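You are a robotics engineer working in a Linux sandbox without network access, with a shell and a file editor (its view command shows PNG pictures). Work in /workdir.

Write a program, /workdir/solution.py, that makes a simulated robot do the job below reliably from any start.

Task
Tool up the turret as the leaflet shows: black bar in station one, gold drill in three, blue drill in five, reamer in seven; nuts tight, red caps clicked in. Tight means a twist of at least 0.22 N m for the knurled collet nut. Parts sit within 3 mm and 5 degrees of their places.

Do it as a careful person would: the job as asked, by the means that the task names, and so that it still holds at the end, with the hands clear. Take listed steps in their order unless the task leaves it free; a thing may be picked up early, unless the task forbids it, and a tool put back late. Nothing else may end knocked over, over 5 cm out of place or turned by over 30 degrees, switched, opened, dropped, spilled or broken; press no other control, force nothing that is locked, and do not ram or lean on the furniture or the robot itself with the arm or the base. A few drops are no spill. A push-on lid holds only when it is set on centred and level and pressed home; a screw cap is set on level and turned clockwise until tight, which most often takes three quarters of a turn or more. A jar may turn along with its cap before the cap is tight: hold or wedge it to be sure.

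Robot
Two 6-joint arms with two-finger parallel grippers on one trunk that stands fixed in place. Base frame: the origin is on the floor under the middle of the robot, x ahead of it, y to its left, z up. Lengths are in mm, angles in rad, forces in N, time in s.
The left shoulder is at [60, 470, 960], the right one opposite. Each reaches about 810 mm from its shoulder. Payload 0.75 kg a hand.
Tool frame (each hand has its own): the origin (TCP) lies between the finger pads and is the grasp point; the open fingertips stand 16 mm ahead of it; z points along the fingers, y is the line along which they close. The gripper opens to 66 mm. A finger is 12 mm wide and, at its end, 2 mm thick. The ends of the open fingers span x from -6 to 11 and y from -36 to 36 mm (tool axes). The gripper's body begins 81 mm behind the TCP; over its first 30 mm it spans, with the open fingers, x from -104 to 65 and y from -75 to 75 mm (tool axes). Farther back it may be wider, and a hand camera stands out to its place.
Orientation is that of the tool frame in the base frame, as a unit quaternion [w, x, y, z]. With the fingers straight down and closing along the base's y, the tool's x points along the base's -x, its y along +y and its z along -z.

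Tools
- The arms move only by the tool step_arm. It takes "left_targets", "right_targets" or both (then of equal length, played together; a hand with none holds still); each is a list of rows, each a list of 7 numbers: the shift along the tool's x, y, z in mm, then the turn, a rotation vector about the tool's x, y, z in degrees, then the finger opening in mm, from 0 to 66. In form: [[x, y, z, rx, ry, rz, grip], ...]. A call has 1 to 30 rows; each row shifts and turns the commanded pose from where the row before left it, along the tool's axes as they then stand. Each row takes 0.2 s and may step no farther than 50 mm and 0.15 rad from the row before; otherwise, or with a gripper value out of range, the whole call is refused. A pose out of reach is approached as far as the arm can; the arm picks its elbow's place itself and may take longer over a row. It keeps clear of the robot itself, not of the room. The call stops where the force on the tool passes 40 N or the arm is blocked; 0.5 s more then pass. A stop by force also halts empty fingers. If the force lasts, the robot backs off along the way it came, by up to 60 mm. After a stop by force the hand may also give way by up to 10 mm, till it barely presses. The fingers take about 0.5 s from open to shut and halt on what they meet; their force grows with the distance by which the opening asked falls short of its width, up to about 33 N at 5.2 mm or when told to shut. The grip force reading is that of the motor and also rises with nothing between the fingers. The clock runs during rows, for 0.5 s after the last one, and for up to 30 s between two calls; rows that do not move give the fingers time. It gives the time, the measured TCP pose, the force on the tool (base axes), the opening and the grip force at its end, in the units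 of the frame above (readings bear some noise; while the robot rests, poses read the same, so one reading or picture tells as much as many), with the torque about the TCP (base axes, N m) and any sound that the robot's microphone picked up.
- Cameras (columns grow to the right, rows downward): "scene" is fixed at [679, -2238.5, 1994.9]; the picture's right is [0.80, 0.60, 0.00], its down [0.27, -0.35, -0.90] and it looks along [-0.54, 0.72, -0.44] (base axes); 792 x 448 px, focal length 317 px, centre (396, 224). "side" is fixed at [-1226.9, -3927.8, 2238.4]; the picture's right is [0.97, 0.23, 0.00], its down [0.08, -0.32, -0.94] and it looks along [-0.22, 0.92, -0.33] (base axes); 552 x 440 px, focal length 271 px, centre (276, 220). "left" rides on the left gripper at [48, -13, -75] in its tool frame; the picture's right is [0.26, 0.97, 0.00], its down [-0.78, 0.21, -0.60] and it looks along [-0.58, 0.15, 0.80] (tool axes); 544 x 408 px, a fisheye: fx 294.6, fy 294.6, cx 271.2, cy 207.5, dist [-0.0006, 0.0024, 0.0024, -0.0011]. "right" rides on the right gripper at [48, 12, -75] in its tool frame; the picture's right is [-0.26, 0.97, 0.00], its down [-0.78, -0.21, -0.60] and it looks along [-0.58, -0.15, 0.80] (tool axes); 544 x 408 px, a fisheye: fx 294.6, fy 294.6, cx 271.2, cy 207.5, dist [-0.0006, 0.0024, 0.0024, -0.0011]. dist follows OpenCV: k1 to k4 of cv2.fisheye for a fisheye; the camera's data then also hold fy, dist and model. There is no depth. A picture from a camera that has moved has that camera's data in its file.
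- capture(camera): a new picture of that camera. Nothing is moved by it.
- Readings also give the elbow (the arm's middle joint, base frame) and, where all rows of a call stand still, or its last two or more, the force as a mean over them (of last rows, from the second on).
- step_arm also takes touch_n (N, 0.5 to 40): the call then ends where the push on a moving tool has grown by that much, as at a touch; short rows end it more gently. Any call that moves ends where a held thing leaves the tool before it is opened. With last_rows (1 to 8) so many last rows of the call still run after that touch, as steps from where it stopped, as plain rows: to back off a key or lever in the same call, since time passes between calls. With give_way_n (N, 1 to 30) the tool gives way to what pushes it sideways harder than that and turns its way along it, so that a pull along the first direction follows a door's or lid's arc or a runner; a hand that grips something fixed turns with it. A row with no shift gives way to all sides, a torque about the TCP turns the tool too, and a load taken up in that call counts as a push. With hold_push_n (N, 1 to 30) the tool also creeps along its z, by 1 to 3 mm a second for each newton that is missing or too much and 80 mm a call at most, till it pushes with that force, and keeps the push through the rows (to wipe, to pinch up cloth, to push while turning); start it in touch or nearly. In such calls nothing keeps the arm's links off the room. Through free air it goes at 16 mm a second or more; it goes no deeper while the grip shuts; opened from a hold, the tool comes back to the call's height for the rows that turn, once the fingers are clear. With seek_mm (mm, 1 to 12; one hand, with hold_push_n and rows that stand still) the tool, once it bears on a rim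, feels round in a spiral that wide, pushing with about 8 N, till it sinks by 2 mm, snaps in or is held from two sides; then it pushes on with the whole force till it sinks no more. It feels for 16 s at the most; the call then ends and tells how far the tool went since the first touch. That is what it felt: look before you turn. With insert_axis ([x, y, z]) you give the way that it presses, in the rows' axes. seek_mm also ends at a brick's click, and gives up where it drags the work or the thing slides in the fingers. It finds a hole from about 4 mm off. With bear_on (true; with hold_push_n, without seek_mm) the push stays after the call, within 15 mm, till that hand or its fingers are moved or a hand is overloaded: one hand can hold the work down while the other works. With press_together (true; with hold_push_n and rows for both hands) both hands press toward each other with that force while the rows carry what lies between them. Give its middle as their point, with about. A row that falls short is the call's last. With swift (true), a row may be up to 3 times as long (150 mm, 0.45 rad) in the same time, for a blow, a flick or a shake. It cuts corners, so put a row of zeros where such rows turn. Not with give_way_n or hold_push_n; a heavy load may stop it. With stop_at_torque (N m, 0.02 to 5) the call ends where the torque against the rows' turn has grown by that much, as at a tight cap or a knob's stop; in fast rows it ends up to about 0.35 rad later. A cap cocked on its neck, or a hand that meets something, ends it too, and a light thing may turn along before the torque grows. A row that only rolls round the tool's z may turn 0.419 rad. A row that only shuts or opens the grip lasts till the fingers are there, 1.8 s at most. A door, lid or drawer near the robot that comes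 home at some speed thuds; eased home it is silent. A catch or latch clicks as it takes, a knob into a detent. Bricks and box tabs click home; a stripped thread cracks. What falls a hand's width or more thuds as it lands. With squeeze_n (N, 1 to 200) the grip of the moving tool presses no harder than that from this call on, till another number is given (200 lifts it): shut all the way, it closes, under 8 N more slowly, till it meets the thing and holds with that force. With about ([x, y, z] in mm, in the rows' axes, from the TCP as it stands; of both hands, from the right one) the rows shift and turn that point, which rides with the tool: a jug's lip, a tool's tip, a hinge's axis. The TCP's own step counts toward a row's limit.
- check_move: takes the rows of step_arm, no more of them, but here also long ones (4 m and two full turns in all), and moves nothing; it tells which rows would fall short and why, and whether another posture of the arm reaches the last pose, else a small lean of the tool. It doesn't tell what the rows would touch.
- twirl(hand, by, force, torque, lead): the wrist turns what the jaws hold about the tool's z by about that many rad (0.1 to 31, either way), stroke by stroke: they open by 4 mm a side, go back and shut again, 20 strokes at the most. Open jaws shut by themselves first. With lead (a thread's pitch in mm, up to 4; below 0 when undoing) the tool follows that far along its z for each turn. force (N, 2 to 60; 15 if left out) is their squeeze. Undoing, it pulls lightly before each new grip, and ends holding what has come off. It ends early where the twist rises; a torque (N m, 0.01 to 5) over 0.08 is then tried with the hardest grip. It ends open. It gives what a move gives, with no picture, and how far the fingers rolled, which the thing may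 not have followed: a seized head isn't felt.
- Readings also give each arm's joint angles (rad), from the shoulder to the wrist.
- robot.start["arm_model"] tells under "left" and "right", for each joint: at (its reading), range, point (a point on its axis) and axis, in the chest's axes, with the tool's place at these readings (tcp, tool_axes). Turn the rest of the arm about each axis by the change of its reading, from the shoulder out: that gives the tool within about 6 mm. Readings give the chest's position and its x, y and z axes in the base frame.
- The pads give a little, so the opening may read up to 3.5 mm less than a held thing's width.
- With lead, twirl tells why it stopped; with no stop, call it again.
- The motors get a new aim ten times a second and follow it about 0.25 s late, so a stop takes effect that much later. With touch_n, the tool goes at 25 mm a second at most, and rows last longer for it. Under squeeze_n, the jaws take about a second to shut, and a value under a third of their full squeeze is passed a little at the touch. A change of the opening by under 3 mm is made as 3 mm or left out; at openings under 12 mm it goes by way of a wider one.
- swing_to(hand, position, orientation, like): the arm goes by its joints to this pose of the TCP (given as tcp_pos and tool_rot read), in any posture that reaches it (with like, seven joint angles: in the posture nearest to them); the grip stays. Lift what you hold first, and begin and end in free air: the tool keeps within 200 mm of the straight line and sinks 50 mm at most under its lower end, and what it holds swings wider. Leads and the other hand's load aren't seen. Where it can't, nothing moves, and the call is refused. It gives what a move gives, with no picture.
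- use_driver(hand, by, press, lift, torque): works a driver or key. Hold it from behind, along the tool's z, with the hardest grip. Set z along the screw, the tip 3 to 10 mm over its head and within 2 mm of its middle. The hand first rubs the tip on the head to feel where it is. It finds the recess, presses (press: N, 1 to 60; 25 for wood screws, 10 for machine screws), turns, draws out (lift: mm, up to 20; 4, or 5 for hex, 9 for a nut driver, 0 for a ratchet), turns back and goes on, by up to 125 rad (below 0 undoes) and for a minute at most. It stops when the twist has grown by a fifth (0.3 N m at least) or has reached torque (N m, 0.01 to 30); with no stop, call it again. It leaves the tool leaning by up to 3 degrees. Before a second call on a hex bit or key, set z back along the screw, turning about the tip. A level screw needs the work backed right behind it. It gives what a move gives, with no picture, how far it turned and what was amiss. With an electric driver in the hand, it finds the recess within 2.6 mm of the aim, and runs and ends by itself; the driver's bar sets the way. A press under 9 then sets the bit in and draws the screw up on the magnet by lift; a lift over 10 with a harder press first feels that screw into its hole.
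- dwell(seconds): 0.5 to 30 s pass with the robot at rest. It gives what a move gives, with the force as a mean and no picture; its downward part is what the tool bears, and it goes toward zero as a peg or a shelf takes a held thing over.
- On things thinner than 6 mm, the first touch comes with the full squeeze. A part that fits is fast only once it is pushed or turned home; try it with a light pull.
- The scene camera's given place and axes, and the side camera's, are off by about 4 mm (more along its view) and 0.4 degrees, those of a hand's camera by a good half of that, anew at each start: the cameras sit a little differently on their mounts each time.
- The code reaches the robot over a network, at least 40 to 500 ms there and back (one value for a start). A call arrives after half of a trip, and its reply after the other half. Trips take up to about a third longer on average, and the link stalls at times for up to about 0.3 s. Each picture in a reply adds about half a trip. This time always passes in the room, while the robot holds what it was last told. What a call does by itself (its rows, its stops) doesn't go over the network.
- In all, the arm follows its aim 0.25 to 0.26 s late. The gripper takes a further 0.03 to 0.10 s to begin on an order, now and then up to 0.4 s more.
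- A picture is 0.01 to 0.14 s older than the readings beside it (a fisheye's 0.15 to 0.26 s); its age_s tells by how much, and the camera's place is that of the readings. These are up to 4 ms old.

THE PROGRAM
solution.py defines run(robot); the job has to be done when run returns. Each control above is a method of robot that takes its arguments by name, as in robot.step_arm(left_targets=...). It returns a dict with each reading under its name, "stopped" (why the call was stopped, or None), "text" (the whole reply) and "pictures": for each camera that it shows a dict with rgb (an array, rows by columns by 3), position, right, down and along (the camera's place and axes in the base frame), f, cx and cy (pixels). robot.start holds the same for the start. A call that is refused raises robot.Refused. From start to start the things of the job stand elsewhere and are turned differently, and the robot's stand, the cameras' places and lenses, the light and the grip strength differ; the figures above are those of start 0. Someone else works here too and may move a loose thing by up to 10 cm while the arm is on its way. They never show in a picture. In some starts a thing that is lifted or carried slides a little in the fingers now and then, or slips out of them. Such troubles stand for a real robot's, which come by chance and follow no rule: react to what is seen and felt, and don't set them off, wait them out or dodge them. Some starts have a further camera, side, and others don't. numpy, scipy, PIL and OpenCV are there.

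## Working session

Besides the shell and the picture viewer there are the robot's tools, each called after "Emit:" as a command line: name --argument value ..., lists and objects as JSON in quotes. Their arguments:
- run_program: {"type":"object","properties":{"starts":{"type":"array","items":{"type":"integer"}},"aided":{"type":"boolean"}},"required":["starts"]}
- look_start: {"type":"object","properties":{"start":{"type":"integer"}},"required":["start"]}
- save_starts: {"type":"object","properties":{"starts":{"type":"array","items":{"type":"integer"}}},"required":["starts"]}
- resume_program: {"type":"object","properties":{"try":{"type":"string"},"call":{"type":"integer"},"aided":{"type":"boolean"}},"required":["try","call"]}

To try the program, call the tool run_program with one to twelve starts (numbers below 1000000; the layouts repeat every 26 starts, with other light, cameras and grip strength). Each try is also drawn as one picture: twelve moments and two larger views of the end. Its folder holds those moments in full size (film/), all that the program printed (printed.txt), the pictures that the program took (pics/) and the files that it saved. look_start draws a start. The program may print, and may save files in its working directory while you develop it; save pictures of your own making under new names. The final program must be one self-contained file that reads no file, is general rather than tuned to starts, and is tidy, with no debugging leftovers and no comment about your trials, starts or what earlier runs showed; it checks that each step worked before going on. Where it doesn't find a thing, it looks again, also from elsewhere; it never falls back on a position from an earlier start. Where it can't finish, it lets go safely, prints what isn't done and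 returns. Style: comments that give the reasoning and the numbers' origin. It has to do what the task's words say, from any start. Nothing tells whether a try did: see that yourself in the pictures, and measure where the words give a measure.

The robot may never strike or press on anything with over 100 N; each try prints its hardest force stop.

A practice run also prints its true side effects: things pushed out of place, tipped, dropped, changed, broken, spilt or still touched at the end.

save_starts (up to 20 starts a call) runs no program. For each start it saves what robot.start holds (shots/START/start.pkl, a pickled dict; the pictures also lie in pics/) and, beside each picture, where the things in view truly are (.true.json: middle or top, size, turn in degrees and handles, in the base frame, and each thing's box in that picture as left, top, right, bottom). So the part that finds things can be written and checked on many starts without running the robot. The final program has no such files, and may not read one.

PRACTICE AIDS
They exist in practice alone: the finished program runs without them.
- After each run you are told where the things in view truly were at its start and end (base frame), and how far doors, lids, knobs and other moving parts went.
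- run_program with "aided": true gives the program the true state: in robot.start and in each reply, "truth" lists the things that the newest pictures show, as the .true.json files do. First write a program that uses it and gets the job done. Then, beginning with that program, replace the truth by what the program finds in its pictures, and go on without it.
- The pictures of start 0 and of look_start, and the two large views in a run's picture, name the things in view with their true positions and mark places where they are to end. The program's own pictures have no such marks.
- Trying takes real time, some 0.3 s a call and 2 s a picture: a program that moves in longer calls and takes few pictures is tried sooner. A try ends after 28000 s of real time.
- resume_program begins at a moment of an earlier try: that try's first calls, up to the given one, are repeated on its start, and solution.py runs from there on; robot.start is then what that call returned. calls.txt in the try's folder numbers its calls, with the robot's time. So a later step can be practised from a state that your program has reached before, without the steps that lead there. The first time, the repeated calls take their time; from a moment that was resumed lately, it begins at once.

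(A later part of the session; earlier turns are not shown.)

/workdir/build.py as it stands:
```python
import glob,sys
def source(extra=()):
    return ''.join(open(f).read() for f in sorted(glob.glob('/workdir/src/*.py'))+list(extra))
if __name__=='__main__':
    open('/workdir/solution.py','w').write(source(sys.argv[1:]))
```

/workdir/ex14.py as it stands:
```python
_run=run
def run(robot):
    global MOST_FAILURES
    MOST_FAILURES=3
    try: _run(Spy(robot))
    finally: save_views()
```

Emit:
run_program --starts '[2]' --aided true

```text
start 2: the program ran to its end; ended at 134 s after 62 calls; force stops 0; side effects: none; picture: runs/035_start2/film.png
truly, at the start (base frame, mm): boring holder middle [509.0, 272.0, 775.0], turned 137.0 degrees; reducing sleeve middle [382.0, -34.0, 759.0], turned -36.0 degrees; boring holder middle [332.0, 98.0, 775.0], turned -17.0 degrees; reducing sleeve middle [639.0, -283.0, 759.0], turned 115.0 degrees; collet holder middle [425.0, 274.0, 778.0], turned 110.0 degrees; spring collet middle [371.0, -624.0, 759.0], turned 98.0 degrees; collet holder middle [640.0, 41.0, 778.0], turned 20.0 degrees; spring collet middle [321.0, -215.0, 759.0], turned -5.0 degrees; twist drill middle [555.0, -323.0, 801.0], turned -90.0 degrees; boring bar middle [555.0, -377.0, 794.0], turned -90.0 degrees; reamer middle [555.0, -432.0, 796.0], turned -90.0 degrees; short spot drill middle [555.0, -488.0, 785.0], turned -90.0 degrees; knurled collet nut middle [324.0, -129.0, 753.0], turned -42.0 degrees; knurled collet nut middle [496.0, 7.0, 753.0], turned 62.0 degrees; blanking cap middle [451.0, -599.0, 754.0], turned 71.0 degrees; blanking cap middle [373.0, -226.0, 754.0], turned -40.0 degrees
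truly, at the end (base frame, mm): reducing sleeve middle [639.0, -283.0, 759.0], turned 115.0 degrees; spring collet middle [371.0, -624.0, 759.0], turned 98.0 degrees; collet holder middle [640.0, 41.0, 778.0], turned 20.0 degrees; twist drill middle [555.0, -323.0, 801.0], turned -90.0 degrees; boring bar middle [555.0, -377.0, 794.0], turned -90.0 degrees; reamer middle [555.0, -432.0, 796.0], turned -90.0 degrees; short spot drill middle [555.0, -488.0, 785.0], turned -90.0 degrees; knurled collet nut middle [496.0, 7.0, 753.0], turned 62.0 degrees; blanking cap middle [451.0, -599.0, 754.0], turned 71.0 degrees; blanking cap middle [623.0, -396.0, 754.0], turned 7.0 degrees; leaflet middle [789.0, -136.0, 873.0], turned -91.0 degrees
parts 18 worst (1.2501771154707488, 'black bar') views 28 MB 193 cpu 24
```

```bash
cd /workdir; python3 build.py xlog.py ex14.py; cp -r src bak/src_c7a
```

```text
(no output)
```

Emit:
run_program --starts '[4,6,8,16,20,22]' --aided true

```text
start 4: the program ran to its end; ended at 1896 s after 1138 calls; force stops 0; side effects: none; picture: runs/036_start4/film.png
truly, at the start (base frame, mm): boring holder middle [519.0, 326.0, 775.0], turned -127.0 degrees; reducing sleeve middle [297.0, -73.0, 759.0], turned 6.0 degrees; boring holder middle [591.0, 107.0, 775.0], turned 169.0 degrees; reducing sleeve middle [617.0, -398.0, 759.0], turned -12.0 degrees; collet holder middle [578.0, 27.0, 778.0], turned 60.0 degrees; spring collet middle [462.0, -215.0, 759.0], turned -105.0 degrees; collet holder middle [353.0, 299.0, 762.0], turned -151.0 degrees; spring collet middle [460.0, -407.0, 759.0], turned 136.0 degrees; twist drill middle [505.0, -273.0, 801.0], turned -90.0 degrees; knurled collet nut middle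 [318.0, 198.0, 753.0], turned -4.0 degrees; knurled collet nut middle [282.0, 104.0, 753.0], turned -147.0 degrees; blanking cap middle [398.0, -564.0, 754.0], turned -117.0 degrees; blanking cap middle [292.0, -197.0, 754.0], turned 19.0 degrees; blanking cap middle [578.0, -246.0, 754.0], turned -41.0 degrees
truly, at the end (base frame, mm): boring holder middle [362.0, -80.0, 801.0], turned 67.0 degrees; reducing sleeve middle [362.0, -80.0, 827.0], turned -38.0 degrees; boring holder middle [528.0, -80.0, 801.0], turned -41.0 degrees; reducing sleeve middle [528.0, -81.0, 827.0], turned 19.0 degrees; collet holder middle [445.0, 3.0, 804.0], turned 63.0 degrees; spring collet middle [445.0, 2.0, 835.0], turned -173.0 degrees; collet holder middle [445.0, -163.0, 804.0], turned 152.0 degrees; twist drill middle [445.0, -162.0, 872.0], turned -75.0 degrees; boring bar middle [363.0, -79.0, 855.0], turned -81.0 degrees; reamer middle [445.0, 2.0, 867.0], turned 143.0 degrees; short spot drill middle [527.0, -81.0, 846.0], turned 156.0 degrees; knurled collet nut middle [445.0, -163.0, 845.0], turned -36.0 degrees; knurled collet nut middle [445.0, 3.0, 845.0], turned 61.0 degrees; blanking cap middle [504.0, -139.0, 802.0], turned -123.0 degrees; blanking cap middle [386.0, -139.0, 802.0], turned 8.0 degrees; blanking cap middle [386.0, -21.0, 802.0], turned 24.0 degrees
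The turret is tooled up.

start 6: the program ran to its end; ended at 3261 s after 2333 calls; force stops 0; side effects: none; picture: runs/036_start6/film.png
truly, at the start (base frame, mm): boring holder middle [291.0, 261.0, 775.0], turned 113.0 degrees; reducing sleeve middle [273.0, -190.0, 759.0], turned 75.0 degrees; boring holder middle [343.0, 166.0, 775.0], turned 94.0 degrees; reducing sleeve middle [352.0, -450.0, 759.0], turned -95.0 degrees; spring collet middle [458.0, -328.0, 759.0], turned 72.0 degrees; collet holder middle [417.0, 419.0, 763.0], turned -1.0 degrees; spring collet middle [627.0, -242.0, 759.0], turned -47.0 degrees; twist drill middle [505.0, -173.0, 801.0], turned -90.0 degrees; boring bar middle [505.0, -227.0, 794.0], turned -90.0 degrees; reamer middle [505.0, -282.0, 796.0], turned -90.0 degrees; short spot drill middle [505.0, -338.0, 785.0], turned -90.0 degrees; knurled collet nut middle [289.0, -22.0, 753.0], turned -151.0 degrees; knurled collet nut middle [359.0, 285.0, 753.0], turned 2.0 degrees; blanking cap middle [287.0, -102.0, 754.0], turned 98.0 degrees; blanking cap middle [445.0, -119.0, 754.0], turned -99.0 degrees; blanking cap middle [650.0, -371.0, 754.0], turned -56.0 degrees
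truly, at the end (base frame, mm): boring holder middle [362.0, 20.0, 801.0], turned -34.0 degrees; reducing sleeve middle [528.0, 20.0, 827.0], turned -173.0 degrees; boring holder middle [528.0, 20.0, 801.0], turned -105.0 degrees; reducing sleeve middle [361.0, 20.0, 827.0], turned 56.0 degrees; collet holder middle [445.0, 103.0, 804.0], turned 37.0 degrees; collet holder middle [445.0, -63.0, 804.0], turned 86.0 degrees; spring collet middle [445.0, 103.0, 835.0], turned -157.0 degrees; twist drill middle [445.0, -62.0, 872.0], turned 134.0 degrees; boring bar middle [361.0, 19.0, 855.0], turned 75.0 degrees; reamer middle [445.0, 103.0, 867.0], turned 171.0 degrees; short spot drill middle [454.0, -253.0, 746.0], turned -19.0 degrees; knurled collet nut middle [445.0, -63.0, 845.0], turned 37.0 degrees; knurled collet nut middle [445.0, 103.0, 845.0], turned 42.0 degrees; blanking cap middle [386.0, -39.0, 802.0], turned 118.0 degrees; blanking cap middle [386.0, 79.0, 802.0], turned -67.0 degrees; blanking cap middle [504.0, -39.0, 802.0], turned -19.0 degrees
At the collet nut of station 3: the nut does not get tight.
At the collet nut of station 3: the nut does not get tight.
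At the collet nut of station 3: the nut does not get tight.
At the blue drill of station 5: the blue drill does not go in.
At the blue drill of station 5: there is no way to fetch it.
At the blue drill of station 5: there is no way to fetch it.
Not done: the collet nut of station 3; the blue drill of station 5.

start 8: the program ran to its end; ended at 2025 s after 1379 calls; force stops 0; side effects: none; picture: runs/036_start8/film.png
truly, at the start (base frame, mm): boring holder middle [617.0, 421.0, 775.0], turned -55.0 degrees; reducing sleeve middle [426.0, -24.0, 759.0], turned -73.0 degrees; boring holder middle [586.0, 157.0, 775.0], turned 95.0 degrees; reducing sleeve middle [621.0, 94.0, 759.0], turned -108.0 degrees; collet holder middle [410.0, 468.0, 778.0], turned 118.0 degrees; spring collet middle [602.0, -269.0, 759.0], turned -115.0 degrees; collet holder middle [313.0, 297.0, 778.0], turned 130.0 degrees; spring collet middle [272.0, -212.0, 759.0], turned -70.0 degrees; twist drill middle [505.0, -72.0, 801.0], turned -90.0 degrees; boring bar middle [505.0, -127.0, 794.0], turned -90.0 degrees; reamer middle [505.0, -182.0, 796.0], turned -90.0 degrees; knurled collet nut middle [511.0, 499.0, 753.0], turned -34.0 degrees; knurled collet nut middle [299.0, 380.0, 753.0], turned -53.0 degrees; blanking cap middle [297.0, 93.0, 754.0], turned 161.0 degrees; blanking cap middle [273.0, -9.0, 754.0], turned 179.0 degrees; blanking cap middle [339.0, -339.0, 754.0], turned 149.0 degrees
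truly, at the end (base frame, mm): boring holder middle [528.0, 120.0, 801.0], turned -83.0 degrees; reducing sleeve middle [362.0, 120.0, 827.0], turned -97.0 degrees; boring holder middle [362.0, 120.0, 801.0], turned -119.0 degrees; reducing sleeve middle [527.0, 120.0, 827.0], turned -137.0 degrees; collet holder middle [445.0, 203.0, 804.0], turned 163.0 degrees; collet holder middle [445.0, 37.0, 804.0], turned -172.0 degrees; twist drill middle [445.0, 36.0, 872.0], turned -143.0 degrees; boring bar middle [362.0, 120.0, 855.0], turned -118.0 degrees; reamer middle [445.0, 203.0, 867.0], turned -150.0 degrees; short spot drill middle [527.0, 120.0, 846.0], turned -30.0 degrees; knurled collet nut middle [445.0, 203.0, 845.0], turned -44.0 degrees; knurled collet nut middle [445.0, 37.0, 845.0], turned -47.0 degrees; blanking cap middle [386.0, 179.0, 802.0], turned -61.0 degrees; blanking cap middle [504.0, 62.0, 802.0], turned -94.0 degrees; blanking cap middle [386.0, 61.0, 802.0], turned 49.0 degrees; blanking cap middle [504.0, 179.0, 802.0], turned -77.0 degrees
At the collet nut of station 7: there is no room for both hands.
At the collet nut of station 7: there is no room for both hands.
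At the collet nut of station 7: there is no room for both hands.
Not done: the collet nut of station 7.

start 16: the program ran to its end; ended at 2132 s after 1303 calls; force stops 1, the hardest at 40 N; side effects: none; picture: runs/036_start16/film.png
truly, at the start (base frame, mm): boring holder middle [548.0, 337.0, 775.0], turned -157.0 degrees; reducing sleeve middle [461.0, -422.0, 759.0], turned -56.0 degrees; boring holder middle [592.0, 241.0, 775.0], turned 41.0 degrees; reducing sleeve middle [616.0, -353.0, 759.0], turned 103.0 degrees; collet holder middle [523.0, 102.0, 778.0], turned -31.0 degrees; spring collet middle [605.0, -237.0, 759.0], turned 8.0 degrees; collet holder middle [284.0, 183.0, 778.0], turned -111.0 degrees; spring collet middle [587.0, -159.0, 759.0], turned 164.0 degrees; twist drill middle [505.0, -222.0, 801.0], turned -90.0 degrees; boring bar middle [505.0, -277.0, 794.0], turned -90.0 degrees; reamer middle [505.0, -332.0, 796.0], turned -90.0 degrees; short spot drill middle [505.0, -387.0, 785.0], turned -90.0 degrees; knurled collet nut middle [281.0, 43.0, 753.0], turned 19.0 degrees; knurled collet nut middle [433.0, 378.0, 753.0], turned 5.0 degrees; blanking cap middle [301.0, -144.0, 754.0], turned -56.0 degrees; blanking cap middle [689.0, -357.0, 754.0], turned -61.0 degrees
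truly, at the end (base frame, mm): boring holder middle [528.0, -30.0, 801.0], turned 95.0 degrees; reducing sleeve middle [529.0, -29.0, 827.0], turned 95.0 degrees; boring holder middle [362.0, -30.0, 801.0], turned 9.0 degrees; reducing sleeve middle [362.0, -29.0, 827.0], turned 151.0 degrees; collet holder middle [445.0, -113.0, 804.0], turned -141.0 degrees; collet holder middle [445.0, 53.0, 804.0], turned -101.0 degrees; spring collet middle [444.0, 53.0, 835.0], turned 48.0 degrees; twist drill middle [445.0, -113.0, 872.0], turned -100.0 degrees; boring bar middle [362.0, -29.0, 855.0], turned 160.0 degrees; reamer middle [444.0, 53.0, 867.0], turned 55.0 degrees; short spot drill middle [529.0, -29.0, 846.0], turned 151.0 degrees; knurled collet nut middle [445.0, -113.0, 845.0], turned -155.0 degrees; knurled collet nut middle [445.0, 53.0, 845.0], turned -71.0 degrees; blanking cap middle [504.0, 29.0, 802.0], turned 64.0 degrees; blanking cap middle [386.0, 29.0, 802.0], turned 24.0 degrees; blanking cap middle [386.0, -89.0, 802.0], turned 64.0 degrees
At the boring holder of station 5: the left arm was stopped in row 2 (left hand): the force on the tool passed its limit at 40 N (the readings are from after the stop); the commanded pose is now the measured one.
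The turret is tooled up.

start 20: the program ran to its end; ended at 2263 s after 1388 calls; force stops 2, the hardest at 40 N; side effects: none; picture: runs/036_start20/film.png
truly, at the start (base frame, mm): boring holder middle [315.0, 137.0, 775.0], turned -122.0 degrees; reducing sleeve middle [633.0, -314.0, 759.0], turned 168.0 degrees; boring holder middle [348.0, 228.0, 775.0], turned -92.0 degrees; reducing sleeve middle [625.0, -373.0, 759.0], turned -16.0 degrees; collet holder middle [427.0, 332.0, 778.0], turned 43.0 degrees; spring collet middle [502.0, -175.0, 759.0], turned 127.0 degrees; collet holder middle [601.0, 104.0, 778.0], turned 75.0 degrees; spring collet middle [499.0, -262.0, 759.0], turned -44.0 degrees; twist drill middle [555.0, -223.0, 801.0], turned -90.0 degrees; boring bar middle [555.0, -277.0, 794.0], turned -90.0 degrees; reamer middle [555.0, -332.0, 796.0], turned -90.0 degrees; short spot drill middle [555.0, -388.0, 785.0], turned -90.0 degrees; knurled collet nut middle [422.0, 139.0, 753.0], turned -61.0 degrees; knurled collet nut middle [335.0, -42.0, 753.0], turned -135.0 degrees; blanking cap middle [345.0, 33.0, 754.0], turned -51.0 degrees; blanking cap middle [516.0, -467.0, 754.0], turned -21.0 degrees
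truly, at the end (base frame, mm): boring holder middle [578.0, -30.0, 801.0], turned -155.0 degrees; reducing sleeve middle [577.0, -30.0, 827.0], turned -128.0 degrees; boring holder middle [412.0, -30.0, 801.0], turned 116.0 degrees; reducing sleeve middle [412.0, -30.0, 827.0], turned 18.0 degrees; collet holder middle [495.0, -113.0, 804.0], turned -173.0 degrees; collet holder middle [495.0, 53.0, 804.0], turned -49.0 degrees; spring collet middle [495.0, 53.0, 835.0], turned -53.0 degrees; twist drill middle [495.0, -113.0, 872.0], turned 25.0 degrees; boring bar middle [412.0, -30.0, 855.0], turned -62.0 degrees; reamer middle [494.0, 52.0, 867.0], turned 106.0 degrees; short spot drill middle [577.0, -30.0, 846.0], turned -165.0 degrees; knurled collet nut middle [495.0, -113.0, 845.0], turned -23.0 degrees; knurled collet nut middle [495.0, 53.0, 845.0], turned 76.0 degrees; blanking cap middle [554.0, 29.0, 802.0], turned -128.0 degrees; blanking cap middle [554.0, -89.0, 802.0], turned 138.0 degrees; blanking cap middle [329.0, -404.0, 754.0], turned 122.0 degrees
At the red cap of station 8: something is in the way of the right hand.
At the red cap of station 8: something is in the way of the right hand.
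At the red cap of station 8: something is in the way of the right hand.
At the collet holder of station 3: the left arm was stopped in row 2 (left hand): the force on the tool passed its limit at 40 N (the readings are from after the stop); the commanded pose is now the measured one.
Putting down the collet holder: the left arm was stopped in row 4 (left hand): the force on the tool passed its limit at 40 N (the readings are from after the stop); the commanded pose is now the measured one.
At the blue drill of station 5: it is not seen in its seat.
Not done: the red cap of station 8.

start 22: the program ran to its end; ended at 1915 s after 1172 calls; force stops 0; side effects: none; picture: runs/036_start22/film.png
truly, at the start (base frame, mm): boring holder middle [469.0, 421.0, 775.0], turned -70.0 degrees; reducing sleeve middle [414.0, 131.0, 759.0], turned -83.0 degrees; boring holder middle [396.0, 343.0, 775.0], turned -14.0 degrees; reducing sleeve middle [457.0, -494.0, 759.0], turned -36.0 degrees; collet holder middle [331.0, 98.0, 778.0], turned 36.0 degrees; spring collet middle [308.0, -389.0, 759.0], turned 100.0 degrees; collet holder middle [630.0, 52.0, 778.0], turned -32.0 degrees; spring collet middle [344.0, -146.0, 759.0], turned 116.0 degrees; twist drill middle [555.0, -223.0, 801.0], turned -90.0 degrees; boring bar middle [555.0, -277.0, 794.0], turned -90.0 degrees; short spot drill middle [555.0, -388.0, 785.0], turned -90.0 degrees; knurled collet nut middle [348.0, 176.0, 753.0], turned 168.0 degrees; knurled collet nut middle [641.0, 128.0, 753.0], turned 40.0 degrees; blanking cap middle [507.0, -176.0, 754.0], turned -61.0 degrees; blanking cap middle [320.0, -509.0, 754.0], turned -128.0 degrees; blanking cap middle [598.0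, -448.0, 754.0], turned 50.0 degrees
truly, at the end (base frame, mm): boring holder middle [312.0, 169.0, 763.0], turned 89.0 degrees; reducing sleeve middle [414.0, 131.0, 759.0], turned -83.0 degrees; boring holder middle [578.0, -30.0, 801.0], turned -106.0 degrees; reducing sleeve middle [578.0, -29.0, 827.0], turned -131.0 degrees; collet holder middle [495.0, 53.0, 804.0], turned -147.0 degrees; collet holder middle [495.0, -113.0, 804.0], turned -161.0 degrees; twist drill middle [495.0, -114.0, 872.0], turned 123.0 degrees; boring bar middle [555.0, -277.0, 794.0], turned -90.0 degrees; reamer middle [494.0, 52.0, 867.0], turned 134.0 degrees; short spot drill middle [579.0, -29.0, 846.0], turned -175.0 degrees; knurled collet nut middle [495.0, 53.0, 845.0], turned -84.0 degrees; knurled collet nut middle [495.0, -113.0, 845.0], turned -54.0 degrees; blanking cap middle [436.0, 29.0, 802.0], turned -115.0 degrees; blanking cap middle [554.0, -89.0, 802.0], turned 172.0 degrees; blanking cap middle [554.0, 29.0, 802.0], turned 25.0 degrees; blanking cap middle [436.0, -89.0, 802.0], turned 26.0 degrees
At the spring collet of station 3: the right arm was stopped in row 1 (right hand): the held thing left the tool; the commanded pose is now the measured one.
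At the boring holder of station 1: something is in the way of the left hand.
At the boring holder of station 1: something is in the way of the left hand.
At the boring holder of station 1: something is in the way of the left hand.
Not done: the boring holder of station 1; the reducing sleeve of station 1; the black bar of station 1.
```

```bash
cd /workdir; uptime; grep -n "PRINT\|STOCK\|ASIDE\|SPANNER\|!!" runs/036_start6/log.txt | cut -c1-220 | head -80
```

```text
 21:48:07 up  5:30,  0 users,  load average: 0.05, 0.18, 0.48
2:STOCK missing [] odd [('collet holder', array([-28., 399.,  21.]), 88)] call 61
10:      !! 93 None snap
22:      !! 130 None snap
33:      !! 166 None snap
44:      !! 205 None snap
118:SPANNER left collet nut lean 0 spin 400 call 494
128:SPANNER left collet holder lean 60 spin 250 call 558
130:SPANNER right collet nut lean 40 spin 80 call 565
176:SPANNER right collet nut lean 30 spin 490 call 670
187:SPANNER right collet holder lean 70 spin 120 call 740
189:SPANNER left collet nut lean 30 spin 310 call 750
391:PRINT At the collet nut of station 3: the nut does not get tight. call 1052
393:STOCK missing [] odd [] call 1099
395:SPANNER right collet nut lean 30 spin 490 call 1099
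398:SPANNER right collet holder lean 70 spin 120 call 1112
400:SPANNER left collet nut lean 30 spin 310 call 1122
602:PRINT At the collet nut of station 3: the nut does not get tight. call 1429
604:STOCK missing [] odd [] call 1476
606:SPANNER right collet nut lean 30 spin 490 call 1476
609:SPANNER right collet holder lean 70 spin 120 call 1488
611:SPANNER left collet nut lean 30 spin 310 call 1498
813:PRINT At the collet nut of station 3: the nut does not get tight. call 1801
815:STOCK missing [] odd [] call 1849
871:PRINT At the blue drill of station 5: the blue drill does not go in. call 2130
878:STOCK missing [] odd [('blue drill', array([   9., -273.,    5.]), 89)] call 2192
880:PRINT At the blue drill of station 5: there is no way to fetch it. call 2192
882:STOCK missing [] odd [('blue drill', array([   9., -273.,    5.]), 89)] call 2231
884:PRINT At the blue drill of station 5: there is no way to fetch it. call 2231
886:STOCK missing [] odd [('blue drill', array([   9., -273.,    5.]), 89)] call 2270
898:PRINT Not done: the collet nut of station 3; the blue drill of station 5. call 2333
```

View /workdir/runs/036_start6/film.png

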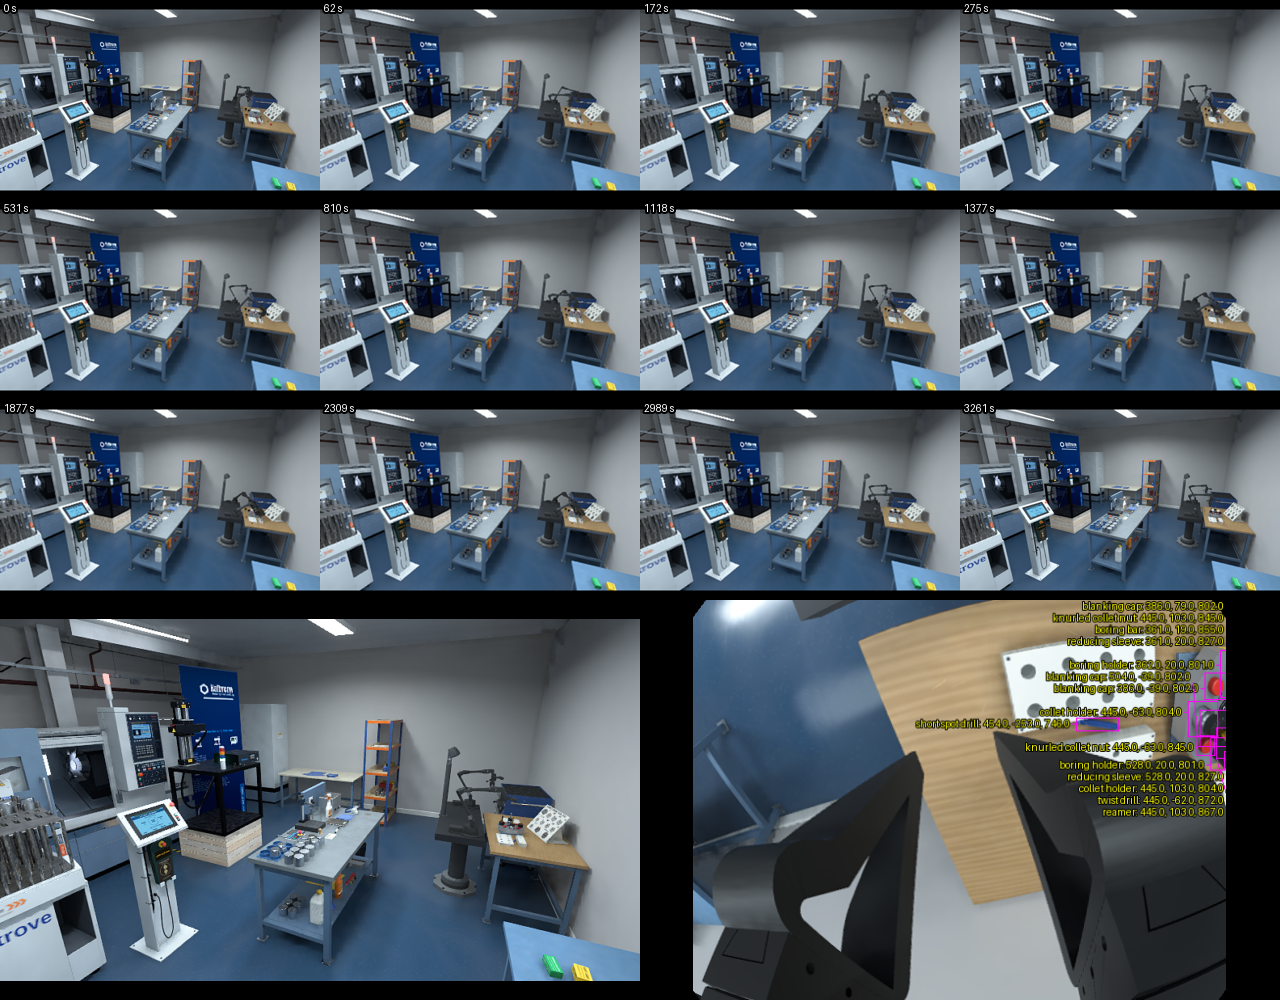

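```bash
cd /workdir; sed -n '126,150p;176,225p' runs/036_start6/log.txt | cut -c1-200; echo ...; sed -n '380,391p;852,880p' runs/036_start6/log.txt | cut -c1-700
```

```text
   swing 400>160 got 0.5 [ 1.1  0.6 -5.5] F [ 11.3 -10.4   0. ] tw 0.19
   swing 400>160 got 0.3 [ 0.3  0.6 -6.1] F [ 6.5 -5.6  0. ] tw 0.13
SPANNER left collet holder lean 60 spin 250 call 558
    T[0.1 0.1 1.1] t0/1 y8 w 45.3
SPANNER right collet nut lean 40 spin 80 call 565
    T[-0.1 -0.2  0.5] t0/0 y27 w 41.2
   swing 250>253 got -0.3 [ 1.1  0.3 -0. ] F [ 9.5 -3.1 -5. ] tw -0.46 other -0.06 [-7.5 -9.7  2.3]
   swing 253>256 got -0.1 [1.2 0.1 0. ] F [10.3 -2.7 -4.7] tw -0.40 other 0.06 [-7.3 -8.9  1.8]
   swing 256>259 got -0.6 [ 0.9 -0.1 -0.1] F [11.  -1.9 -4.9] tw -0.40 other 0.02 [-6.1 -8.7  1.5]
   swing 259>262 got -0.4 [ 0.9  0.2 -0.1] F [11.5 -3.9 -6.4] tw -0.56 other 0.19 [-6.3 -6.5  1.5]
   swing 262>265 got -0.6 [ 0.9  0.2 -0.1] F [11.5 -4.4 -6.1] tw -0.54 other 0.17 [-5.3 -7.5  0.4]
   swing 265>268 got -0.5 [1.  0.2 0. ] F [11.5 -4.9 -7.4] tw -0.64 other 0.26 [-5.  -6.6  1.5]
   swing 268>271 got -0.7 [ 1.1 -0.2  0. ] F [11.9 -5.  -6.6] tw -0.65 other 0.28 [-4.7 -6.9  1.5]
   swing 271>274 got -0.3 [ 0.9 -1.3  0.4] F [15.  -7.7 -9.8] tw -0.58 other 0.25 [-5.5 -7.5  1.3]
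   swing 274>277 got -0.3 [ 1.2 -0.5  0.5] F [10.5 -5.4 -8.8] tw -0.27 other 0.26 [-4.  -7.7  2.8]
   swing 277>280 got -0.5 [1.  0.3 0.3] F [11.7 -6.  -9.8] tw -0.51 other 0.28 [-5.1 -6.3  1.8]
   swing 250>253 got -0.4 [ 0.6 -0.8 -0.1] F [14.  -7.1 -6.9] tw -0.65 other 0.20 [-2.7 -5.5  1.1]
   swing 253>256 got -0.5 [ 0.6 -1.6  0. ] F [14.3 -6.2 -7.2] tw -0.48 other 0.15 [-2.7 -5.1  1.8]
   swing 256>259 got 0.0 [ 0.3 -2.9  0.2] F [14.6 -9.2 -8.9] tw -0.49 other 0.19 [-1.9 -4.6  2.4]
   swing 259>262 got -0.3 [ 0.2 -3.8  0.3] F [ 15.7 -10.  -11. ] tw -0.50 other 0.13 [-3.8 -4.3  2.8]
   swing 262>265 got -0.2 [ 0.2 -4.8  0.2] F [ 16.6 -11.3 -10.7] tw -0.58 other 0.30 [-2.  -3.8  2.8]
   swing 265>268 got -0.6 [ 0.2 -5.2  0.3] F [ 15.9 -10.8 -11.3] tw -0.57 other 0.28 [-2.7 -4.   1.8]
   swing 268>271 got -0.5 [ 0.7 -4.2  0.3] F [ 15.   -9.2 -10.2] tw -0.54 other 0.40 [-1.6 -3.8  2. ]
   swing 271>274 got -0.5 [ 1.  -4.1  0.5] F [ 16.7 -11.2 -10.5] tw -0.74 other 0.47 [-2.2 -3.5  1.8]
   swing 274>277 got -0.4 [ 1.3 -4.3  0.7] F [ 18.2 -12.2 -12.1] tw -0.56 other 0.36 [-2.1 -3.3  2.2]
SPANNER right collet nut lean 30 spin 490 call 670
    T[-0.9 -0.2  0.8] t0/1 y-93 w 40.6
   swing 490>310 got 0.2 [-0.4  1.4 -1.9] F [-0.5  1.6  4.4] tw 0.11
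   swing 490>310 got 0.8 [-1.1  1.3 -1.2] F [-10.2 -15.    3.4] tw 0.27
   swing 490>310 got 0.8 [-0.5  0.9 -2.5] F [ -9.6 -15.1   1.3] tw 0.30
   swing 490>310 got 0.2 [ 0.   0.6 -2.7] F [ -9.8 -15.7   1.1] tw 0.26
   swing 490>310 got 0.2 [-1.3  2.4 -3.4] F [-11.5 -15.4   2.7] tw 0.29
   swing 490>310 got 0.6 [-1.5  2.5 -5.7] F [-10.4 -14.4  -0.6] tw 0.35
   swing 490>310 got 0.6 [-1.3  1.8 -5. ] F [ -9.9 -14.1   2.6] tw 0.25
   swing 490>310 got 0.6 [-0.8  1.8 -5.4] F [-11.6 -15.2   0.8] tw 0.28
   swing 490>310 got 0.5 [-0.5  1.  -4.4] F [ -9.6 -14.7   3.6] tw 0.30
SPANNER right collet holder lean 70 spin 120 call 740
    T[-0.4  0.   0.3] t0/1 y104 w 45.3
SPANNER left collet nut lean 30 spin 310 call 750
    T[ 0.1  0.2 -0.4] t0/0 y86 w 40.3
   swing 310>307 got 0.3 [ 0.8  0.4 -1. ] F [  9.7 -13.9  -3.8] tw 0.22 other -0.20 [-1.4 -2.6  3. ]
   swing 307>304 got 0.1 [ 0.7  0.5 -0.9] F [ 13.1 -18.3  -4.8] tw 0.28 other -0.07 [-0.9 -1.9  3.2]
   swing 304>301 got 0.3 [ 0.8  0.7 -1.1] F [-6.9  5.3  0.1] tw 0.43 other -0.05 [-1.3 -2.3  3.4]
   swing 301>298 got 0.7 [ 0.8  0.8 -1.1] F [-5.8  7.7  0.3] tw 0.41 other -0.19 [-1.7 -2.1  3.3]
   swing 298>295 got 0.6 [ 0.8  1.5 -0.8] F [-10.9  12.3  -1.2] tw 0.53 other -0.29 [-4.9 -1.6  3.6]
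   swing 295>292 got 0.8 [ 0.4  2.  -1.1] F [-10.1  11.8  -0.7] tw 0.53 other -0.39 [-4.7 -2.7  4.7]
   swing 292>289 got 1.0 [ 0.4  2.3 -1.1] F [-11.2  13.1  -0.7] tw 0.54 other -0.41 [-4.1 -2.2  3.5]
   swing 289>286 got 0.5 [ 0.5  2.3 -0.6] F [-12.1  14.   -1.3] tw 0.45 other -0.44 [-5.3 -2.6  3.7]
   swing 286>283 got 0.7 [ 0.7  2.4 -0.6] F [-14.1  13.2  -0.1] tw 0.53 other -0.43 [-4.3 -2.5  4.2]
   swing 283>280 got 0.4 [ 0.7  2.2 -0.5] F [-14.5  14.9  -0.1] tw 0.50 other -0.37 [-3.4 -2.4  3.6]
   swing 310>307 got 0.4 [0.6 1.1 0.5] F [-9.5 12.6  0.5] tw 0.39 other -0.20 [-2.8 -2.7  2.8]
   swing 307>304 got 0.6 [1.  0.7 0.8] F [ 0.5 -1.1  3. ] tw 0.23 other -0.12 [-1.8 -2.3  2.9]
   swing 304>301 got 0.2 [0.7 1.1 0.8] F [-8.9 10.8  0.1] tw 0.19 other -0.20 [-3.3 -2.1  3. ]
   swing 301>298 got -0.0 [0.7 1.1 0.9] F [-10.   12.5  -0.1] tw 0.18 other -0.17 [-3.4 -1.8  3.1]
   swing 298>295 got 0.6 [0.8 1.3 0.7] F [-10.8  12.2   0.3] tw 0.53 other -0.28 [-3.  -2.6  5. ]
   swing 295>292 got 1.0 [0.8 1.3 0.7] F [-9.9 12.2 -0.2] tw 0.51 other -0.39 [-2.1 -2.7  3.4]
   swing 292>289 got 1.2 [0.7 1.8 0.6] F [-11.9  14.3  -0.7] tw 0.55 other -0.33 [-2.  -2.4  3.2]
   swing 289>286 got 0.6 [0.4 2.1 0.7] F [-12.6  14.2   1.1] tw 0.50 other -0.30 [-2.5 -2.1  3.5]
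   swing 286>283 got 0.4 [0.5 1.8 0.9] F [-10.5  12.1   0.9] tw 0.53 other -0.33 [-2.4 -1.5  3.7]
   swing 283>280 got 0.6 [0.8 1.5 1. ] F [-12.5  14.4   0.9] tw 0.48 other -0.29 [-1.9 -2.4  3.1]
   swing 310>307 got 0.7 [ 0.9  0.7 -0.3] F [ 12.7 -18.3  -4.6] tw 0.32 other -0.25 [-2.2 -2.2  2.9]
   swing 307>304 got 0.5 [ 0.4  1.4 -0.3] F [  9.6 -15.7  -4.4] tw 0.32 other -0.27 [-3.  -1.6  2.4]
   swing 304>301 got 0.6 [ 0.2  1.5 -0.2] F [-4.4  3.7  2.1] tw 0.27 other -0.14 [-0.2 -1.7  3.1]
   swing 301>298 got 0.5 [ 0.3  1.4 -0. ] F [-6.3  8.7  0.3] tw 0.18 other -0.13 [-1.3 -1.6  3.1]
   swing 298>295 got 0.2 [-0.1  2.3 -0.1] F [-13.1  16.6   1.1] tw 0.27 other -0.09 [-1.5 -2.1  3.1]
   swing 295>292 got 0.8 [ 0.7  1.5 -0.2] F [-12.8  13.7   0. ] tw 0.54 other -0.26 [-1.9 -1.4  3.2]
   swing 292>289 got 1.1 [ 0.8  1.8 -0.1] F [-13.7  14.8   0.5] tw 0.57 other -0.31 [-1.4 -2.4  3.1]
   swing 289>286 got 0.7 [ 0.7  1.3 -0. ] F [-10.8  10.    0.4] tw 0.56 other -0.33 [-1.5 -2.3  3.3]
   swing 286>283 got 0.9 [ 0.7  1.3 -0.1] F [-13.3  13.7   0.7] tw 0.54 other -0.25 [-1.  -2.3  2.3]
   swing 283>280 got 0.5 [0.8 1.1 0. ] F [-14.1  14.2   0.7] tw 0.51 other -0.28 [-0.9 -1.3  3.3]
   swing 310>307 got 0.6 [1.3 0.5 0.3] F [  9.2 -12.3  -2.3] tw 0.34 other -0.26 [-1.3 -1.7  3. ]
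   swing 307>304 got 0.7 [1.5 0.  0.5] F [  7.2 -12.5  -3.1] tw 0.19 other -0.20 [-1.9 -1.2  2.8]
   swing 304>301 got 0.5 [ 1.7 -0.2  0.7] F [-6.   6.5  1. ] tw 0.23 other -0.14 [-1.7 -1.5  3. ]
   swing 301>298 got 0.4 [1.2 0.5 0.5] F [-10.   12.1  -0.2] tw 0.23 other -0.09 [-0.3 -0.9  2.2]
   swing 298>295 got 0.3 [1.1 0.4 0.5] F [-10.7  13.4   0.2] tw 0.24 other -0.09 [-0.9 -1.3  2.7]
...
   swing 283>280 got 0.8 [ 0.8  1.1 -0.4] F [-13.6  13.8   2.1] tw 0.61 other -0.27 [-0.7 -1.7  2. ]
   swing 310>307 got 0.6 [ 1.1  0.2 -0.5] F [ 4.7 -7.2 -4.2] tw 0.42 other -0.30 [-1.  -2.2  2.9]
   swing 307>304 got 0.7 [ 1.   0.7 -0.4] F [ 5.8 -8.7 -4.3] tw 0.42 other -0.29 [-0.4 -1.7  3. ]
   swing 304>301 got 0.5 [ 0.8  1.1 -0.4] F [-10.6  11.3   1.6] tw 0.40 other -0.22 [-0.8 -0.5  1.1]
   swing 301>298 got 0.2 [ 0.9  0.8 -0.3] F [-7.1  7.4  1.1] tw 0.28 other -0.19 [-0.5 -1.8  2. ]
   swing 298>295 got 0.3 [ 0.6  0.9 -0.4] F [-12.3  13.9   0.6] tw 0.24 other -0.16 [-0.3 -1.1  2.5]
   swing 295>292 got -0.1 [ 0.9  0.5 -0.3] F [-10.2  13.2   0.8] tw 0.21 other -0.11 [-0.1 -1.7  3.2]
   swing 292>289 got -0.1 [ 0.6  1.3 -0.4] F [-12.1  13.6   1.6] tw 0.25 other -0.07 [ 0.2 -1.5  3.4]
   swing 289>286 got 0.7 [ 0.8  0.9 -0.3] F [-12.8  12.1   0.2] tw 0.61 other -0.25 [-0.7 -0.4  2.8]
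   swing 286>283 got 1.0 [ 0.9  0.8 -0.3] F [-8.5  7.8  0.8] tw 0.56 other -0.33 [-1.5 -1.5  2.5]
   swing 283>280 got 0.6 [ 0.9  1.  -0.4] F [-14.4  14.9   1.7] tw 0.58 other -0.31 [-1.  -0.7  1.8]
PRINT At the collet nut of station 3: the nut does not get tight. call 1052
   lower None 1.0,1.2,24.1(0) 0.9,1.3,14.7(-1) 1.3,1.5,4.3(0) 1.8,1.8,1.8(-2) 2.3,2.6,1.2(-2) 3.3,3.3,1.1(-5) F [-0.5  0.9 12.6] lead [-0.8 -1.2 -5.3] call 2005
 AT the reducing sleeve of station 1 v [175] a0.79 c1.00 n98 [ 0.  -0.  67.8] home True T[-0.   0.1 -0.3] t0/0 y51 t 2796.1
STATE 16 call 2010 t 2796.1
TAKE blue drill right lean 40 h52 spin 0 open 28 cost 0.4 [  60.6 -357.7    4.6] lift 52.0 call 2010 t 2796.1
  confirm v [176, 177] [1, 1] a0.53 c1.00 d [ 0.5 -0.6 -1.6] T[-0.4 -0.3  2. ] t0/1 y-90
  look v178 a0.58 n73 dfoot [-4.   5.3 -1. ] dax 5.1 corr [ 0.  -0.2 -0. ] T[ 0.3 -1.7  2.8] t1/4 y-90
 PUT [83.5  0.3 67.5] spin 70 cost 0.4 lift 62.0 w 10.8 call 2026
  look v179 a0.69 n73 dfoot [-0.3 -0.4  0.1] dax 0.7 corr [ 0.2  0.1 -0.1] T[-0.6 -1.5  2.2] t4/1 y-154
  mouth [ 0.  -0.1 -0.1] a0.75 T[-0.5 -0.2  0. ] t0/0 y-173
   feel_down False -1.4,-0.8,19.4(0) 0.1,0.7,18.2(-4) -0.1,0.8,13.7(-4) -1.0,1.2,9.7(-1) -0.7,1.6,8.1(-2) -1.9,0.8,2.7(3) -1.5,1.4,3.2(-3) -0.8,1.8,3.4(-6) -0.8,2.2,2.4(-7) -0.7,1.0,-1.6(-6) -0.1,1.6,-2.8(-1) -0.0,1.7,-2.9(-4) 0.2,2.0,-2.8(-6) 0.3,2.0,-2.8(-9) 0.4,2.0,-2.8(-9) -0.4,1.1,-2.7(-9) -0.5,0.7,-2.8(-9) -0.6,0.4,-2.8(-9) -0.9,0.2,-2.7(-9) -1.9,-1.4,-2.7(-9) -1.9,-1.5,-2.7(-9) 3.3,-4.7,-2.4(-9) 4.3,-4.8,-2.5(-9) 3.9,-3.5,-2.6(-9) 1.0,1.1,-2.7(-9) 1.7,2.2,-3.1(-9) F [13.3 10.1  4.1] lead [-7.7  3.  -8.5] call 2055
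  look v180 a0.67 n73 dfoot [-0.1  0.1 -0. ] dax 0.3 corr [-0.1  0.4  0.2] T[-1.1 -1.8  2.8] t4/1 y-154
  mouth [-0.2 -0.4 -0.1] a0.75 T[-0.3  0.1  0.1] t0/0 y-173
   feel_down False 1.5,-3.3,14.8(0) 3.0,-0.9,15.3(-5) 4.0,0.1,14.9(-10) 0.4,-1.5,0.7(-1) -0.2,-0.1,1.0(-3) 0.1,0.5,1.5(-6) 0.0,0.4,-1.7(-5) 0.3,0.9,-2.9(-1) 0.6,1.9,-3.1(-4) 0.6,1.9,-3.2(-6) 0.6,2.3,-3.1(-9) 0.4,2.3,-3.0(-9) -0.4,1.9,-3.0(-9) -1.3,1.1,-3.0(-9) -1.8,0.1,-2.7(-9) -2.0,-0.2,-2.7(-9) -3.0,-1.6,-2.7(-9) -0.3,-2.0,-1.1(-11) 1.6,-1.1,-1.8(-10) 2.7,-1.2,-1.7(-10) 3.1,-0.6,-2.8(-9) 3.2,-0.6,-2.8(-9) 2.5,-0.9,-2.8(-9) F [14.9 12.   1.4] lead [-5.1 -0.3 -8.8] call 2081
  look v181 a0.69 n73 dfoot [ 0.1  0.1 -0. ] dax 0.1 corr [-0.2  0.5  0.4] T[-0.9 -1.5  3.5] t3/0 y-153
  mouth [-0.2 -0.4 -0.1] a0.76 T[-0.3  0.1  0. ] t0/0 y-173
   feel_down False 0.5,-0.4,16.0(0) 2.4,2.4,15.4(-4) -0.0,0.4,5.1(1) -0.1,0.9,3.7(-1) -1.0,0.4,0.6(1) -0.9,0.9,0.2(-2) -0.6,1.4,0.6(-5) -0.2,1.6,-1.8(-5) -0.5,1.7,-3.5(-1) -0.2,2.5,-3.5(-2) 0.0,2.6,-3.6(-5) 0.1,2.7,-3.5(-7) 0.1,2.8,-3.5(-10) -0.4,2.2,-3.2(-10) -1.1,1.4,-3.1(-10) -1.4,0.6,-3.0(-10) -1.6,0.0,-3.0(-10) -1.5,-0.6,-2.9(-10) 0.8,-5.3,-2.7(-11) 3.7,-5.0,-2.2(-11) 3.5,-3.1,-2.6(-11) -0.3,2.0,-2.3(-11) -0.3,2.0,-2.4(-11) -0.3,2.0,-2.6(-11) -0.3,2.6,-3.0(-10) F [13.3 12.3  3.5] lead [ -0.8  -3.6 -10.4] call 2109
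  look v182 a0.65 n76 dfoot [-0.2 -0.2  0.3] dax 0.7 corr [-0.2  0.4  0.2] T[-1.3 -1.7  2.5] t4/1 y-154
  mouth [-0.2 -0.4 -0.1] a0.77 T[-0.2  0.1  0. ] t0/0 y-173
   feel_down False 0.5,-1.8,17.0(0) 2.0,0.4,16.9(-5) 2.0,0.2,10.7(-4) 0.8,-0.6,4.1(3) 0.4,-1.4,0.2(1) -0.0,-0.1,0.3(-3) 0.4,0.3,-0.4(-4) 0.6,0.6,-0.7(-7) 0.6,0.9,-2.6(-7) 0.4,1.7,-2.6(-2) 0.5,2.1,-2.6(-5) 0.4,2.6,-2.7(-7) 0.4,2.7,-2.6(-10) -0.2,2.4,-2.9(-10) -0.9,1.8,-2.7(-10) -1.2,1.3,-2.7(-10) -1.0,1.2,-2.6(-10) -1.3,0.8,-2.7(-10) F [13.5 12.8  2.7] lead [ 4.2 -9.3 -9.7] call 2130
PRINT At the blue drill of station 5: the blue drill does not go in. call 2130
  look v183 a0.69 n74 dfoot [ 0.1  0.2 -0.2] dax 0.3 corr [-0.1  0.2  0.1] T[-0.8 -2.   3.3] t3/0 y-154
 PUT [  60.  -357.5    5. ] spin 150 cost 0.3 lift 52.0 w 10.8 call 2135
  look v184 a0.61 n76 dfoot [-0.4  0.3 -0.5] dax 0.1 corr [-0.  -0.1 -0.1] T[ 1.5 -0.6  3.1] t4/0 y-73
   feel_down True 1.9,-0.8,19.9(0) 1.1,0.7,15.6(-1) 1.0,0.6,11.1(-1) -0.7,0.2,6.8(1) -0.8,0.3,4.2(0) -0.0,-0.1,1.9(-0) -0.5,0.4,-0.6(0) -0.5,0.2,-2.4(-1) 0.4,0.2,-3.8(-1) 0.4,0.3,-3.9(-2) 0.5,0.5,-4.0(-5) F [1.2 0.9 9.4] lead [-0.4 -0.2 -4.8] call 2149
   lower None 0.5,0.5,24.0(-5) 1.0,1.4,23.4(-14) F [-4.9 -0.3 18.1] lead [ -0.9  -0.7 -14.2] call 2150
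REVIEW red2 0.82/414 red4 0.80/565 red6 0.78/537 red8 0.78/409 col7 0.66/389 col3 0.70/178 rea7 0.74/316 gol3 0.47/145 col7 0.76/553 col3 0.76/141 bor5 0.75/336 bor1 0.84/355
STOCK missing [] odd [('blue drill', array([   9., -273.,    5.]), 89)] call 2192
STATE 16x call 2192 t 3010.2
PRINT At the blue drill of station 5: there is no way to fetch it. call 2192
```

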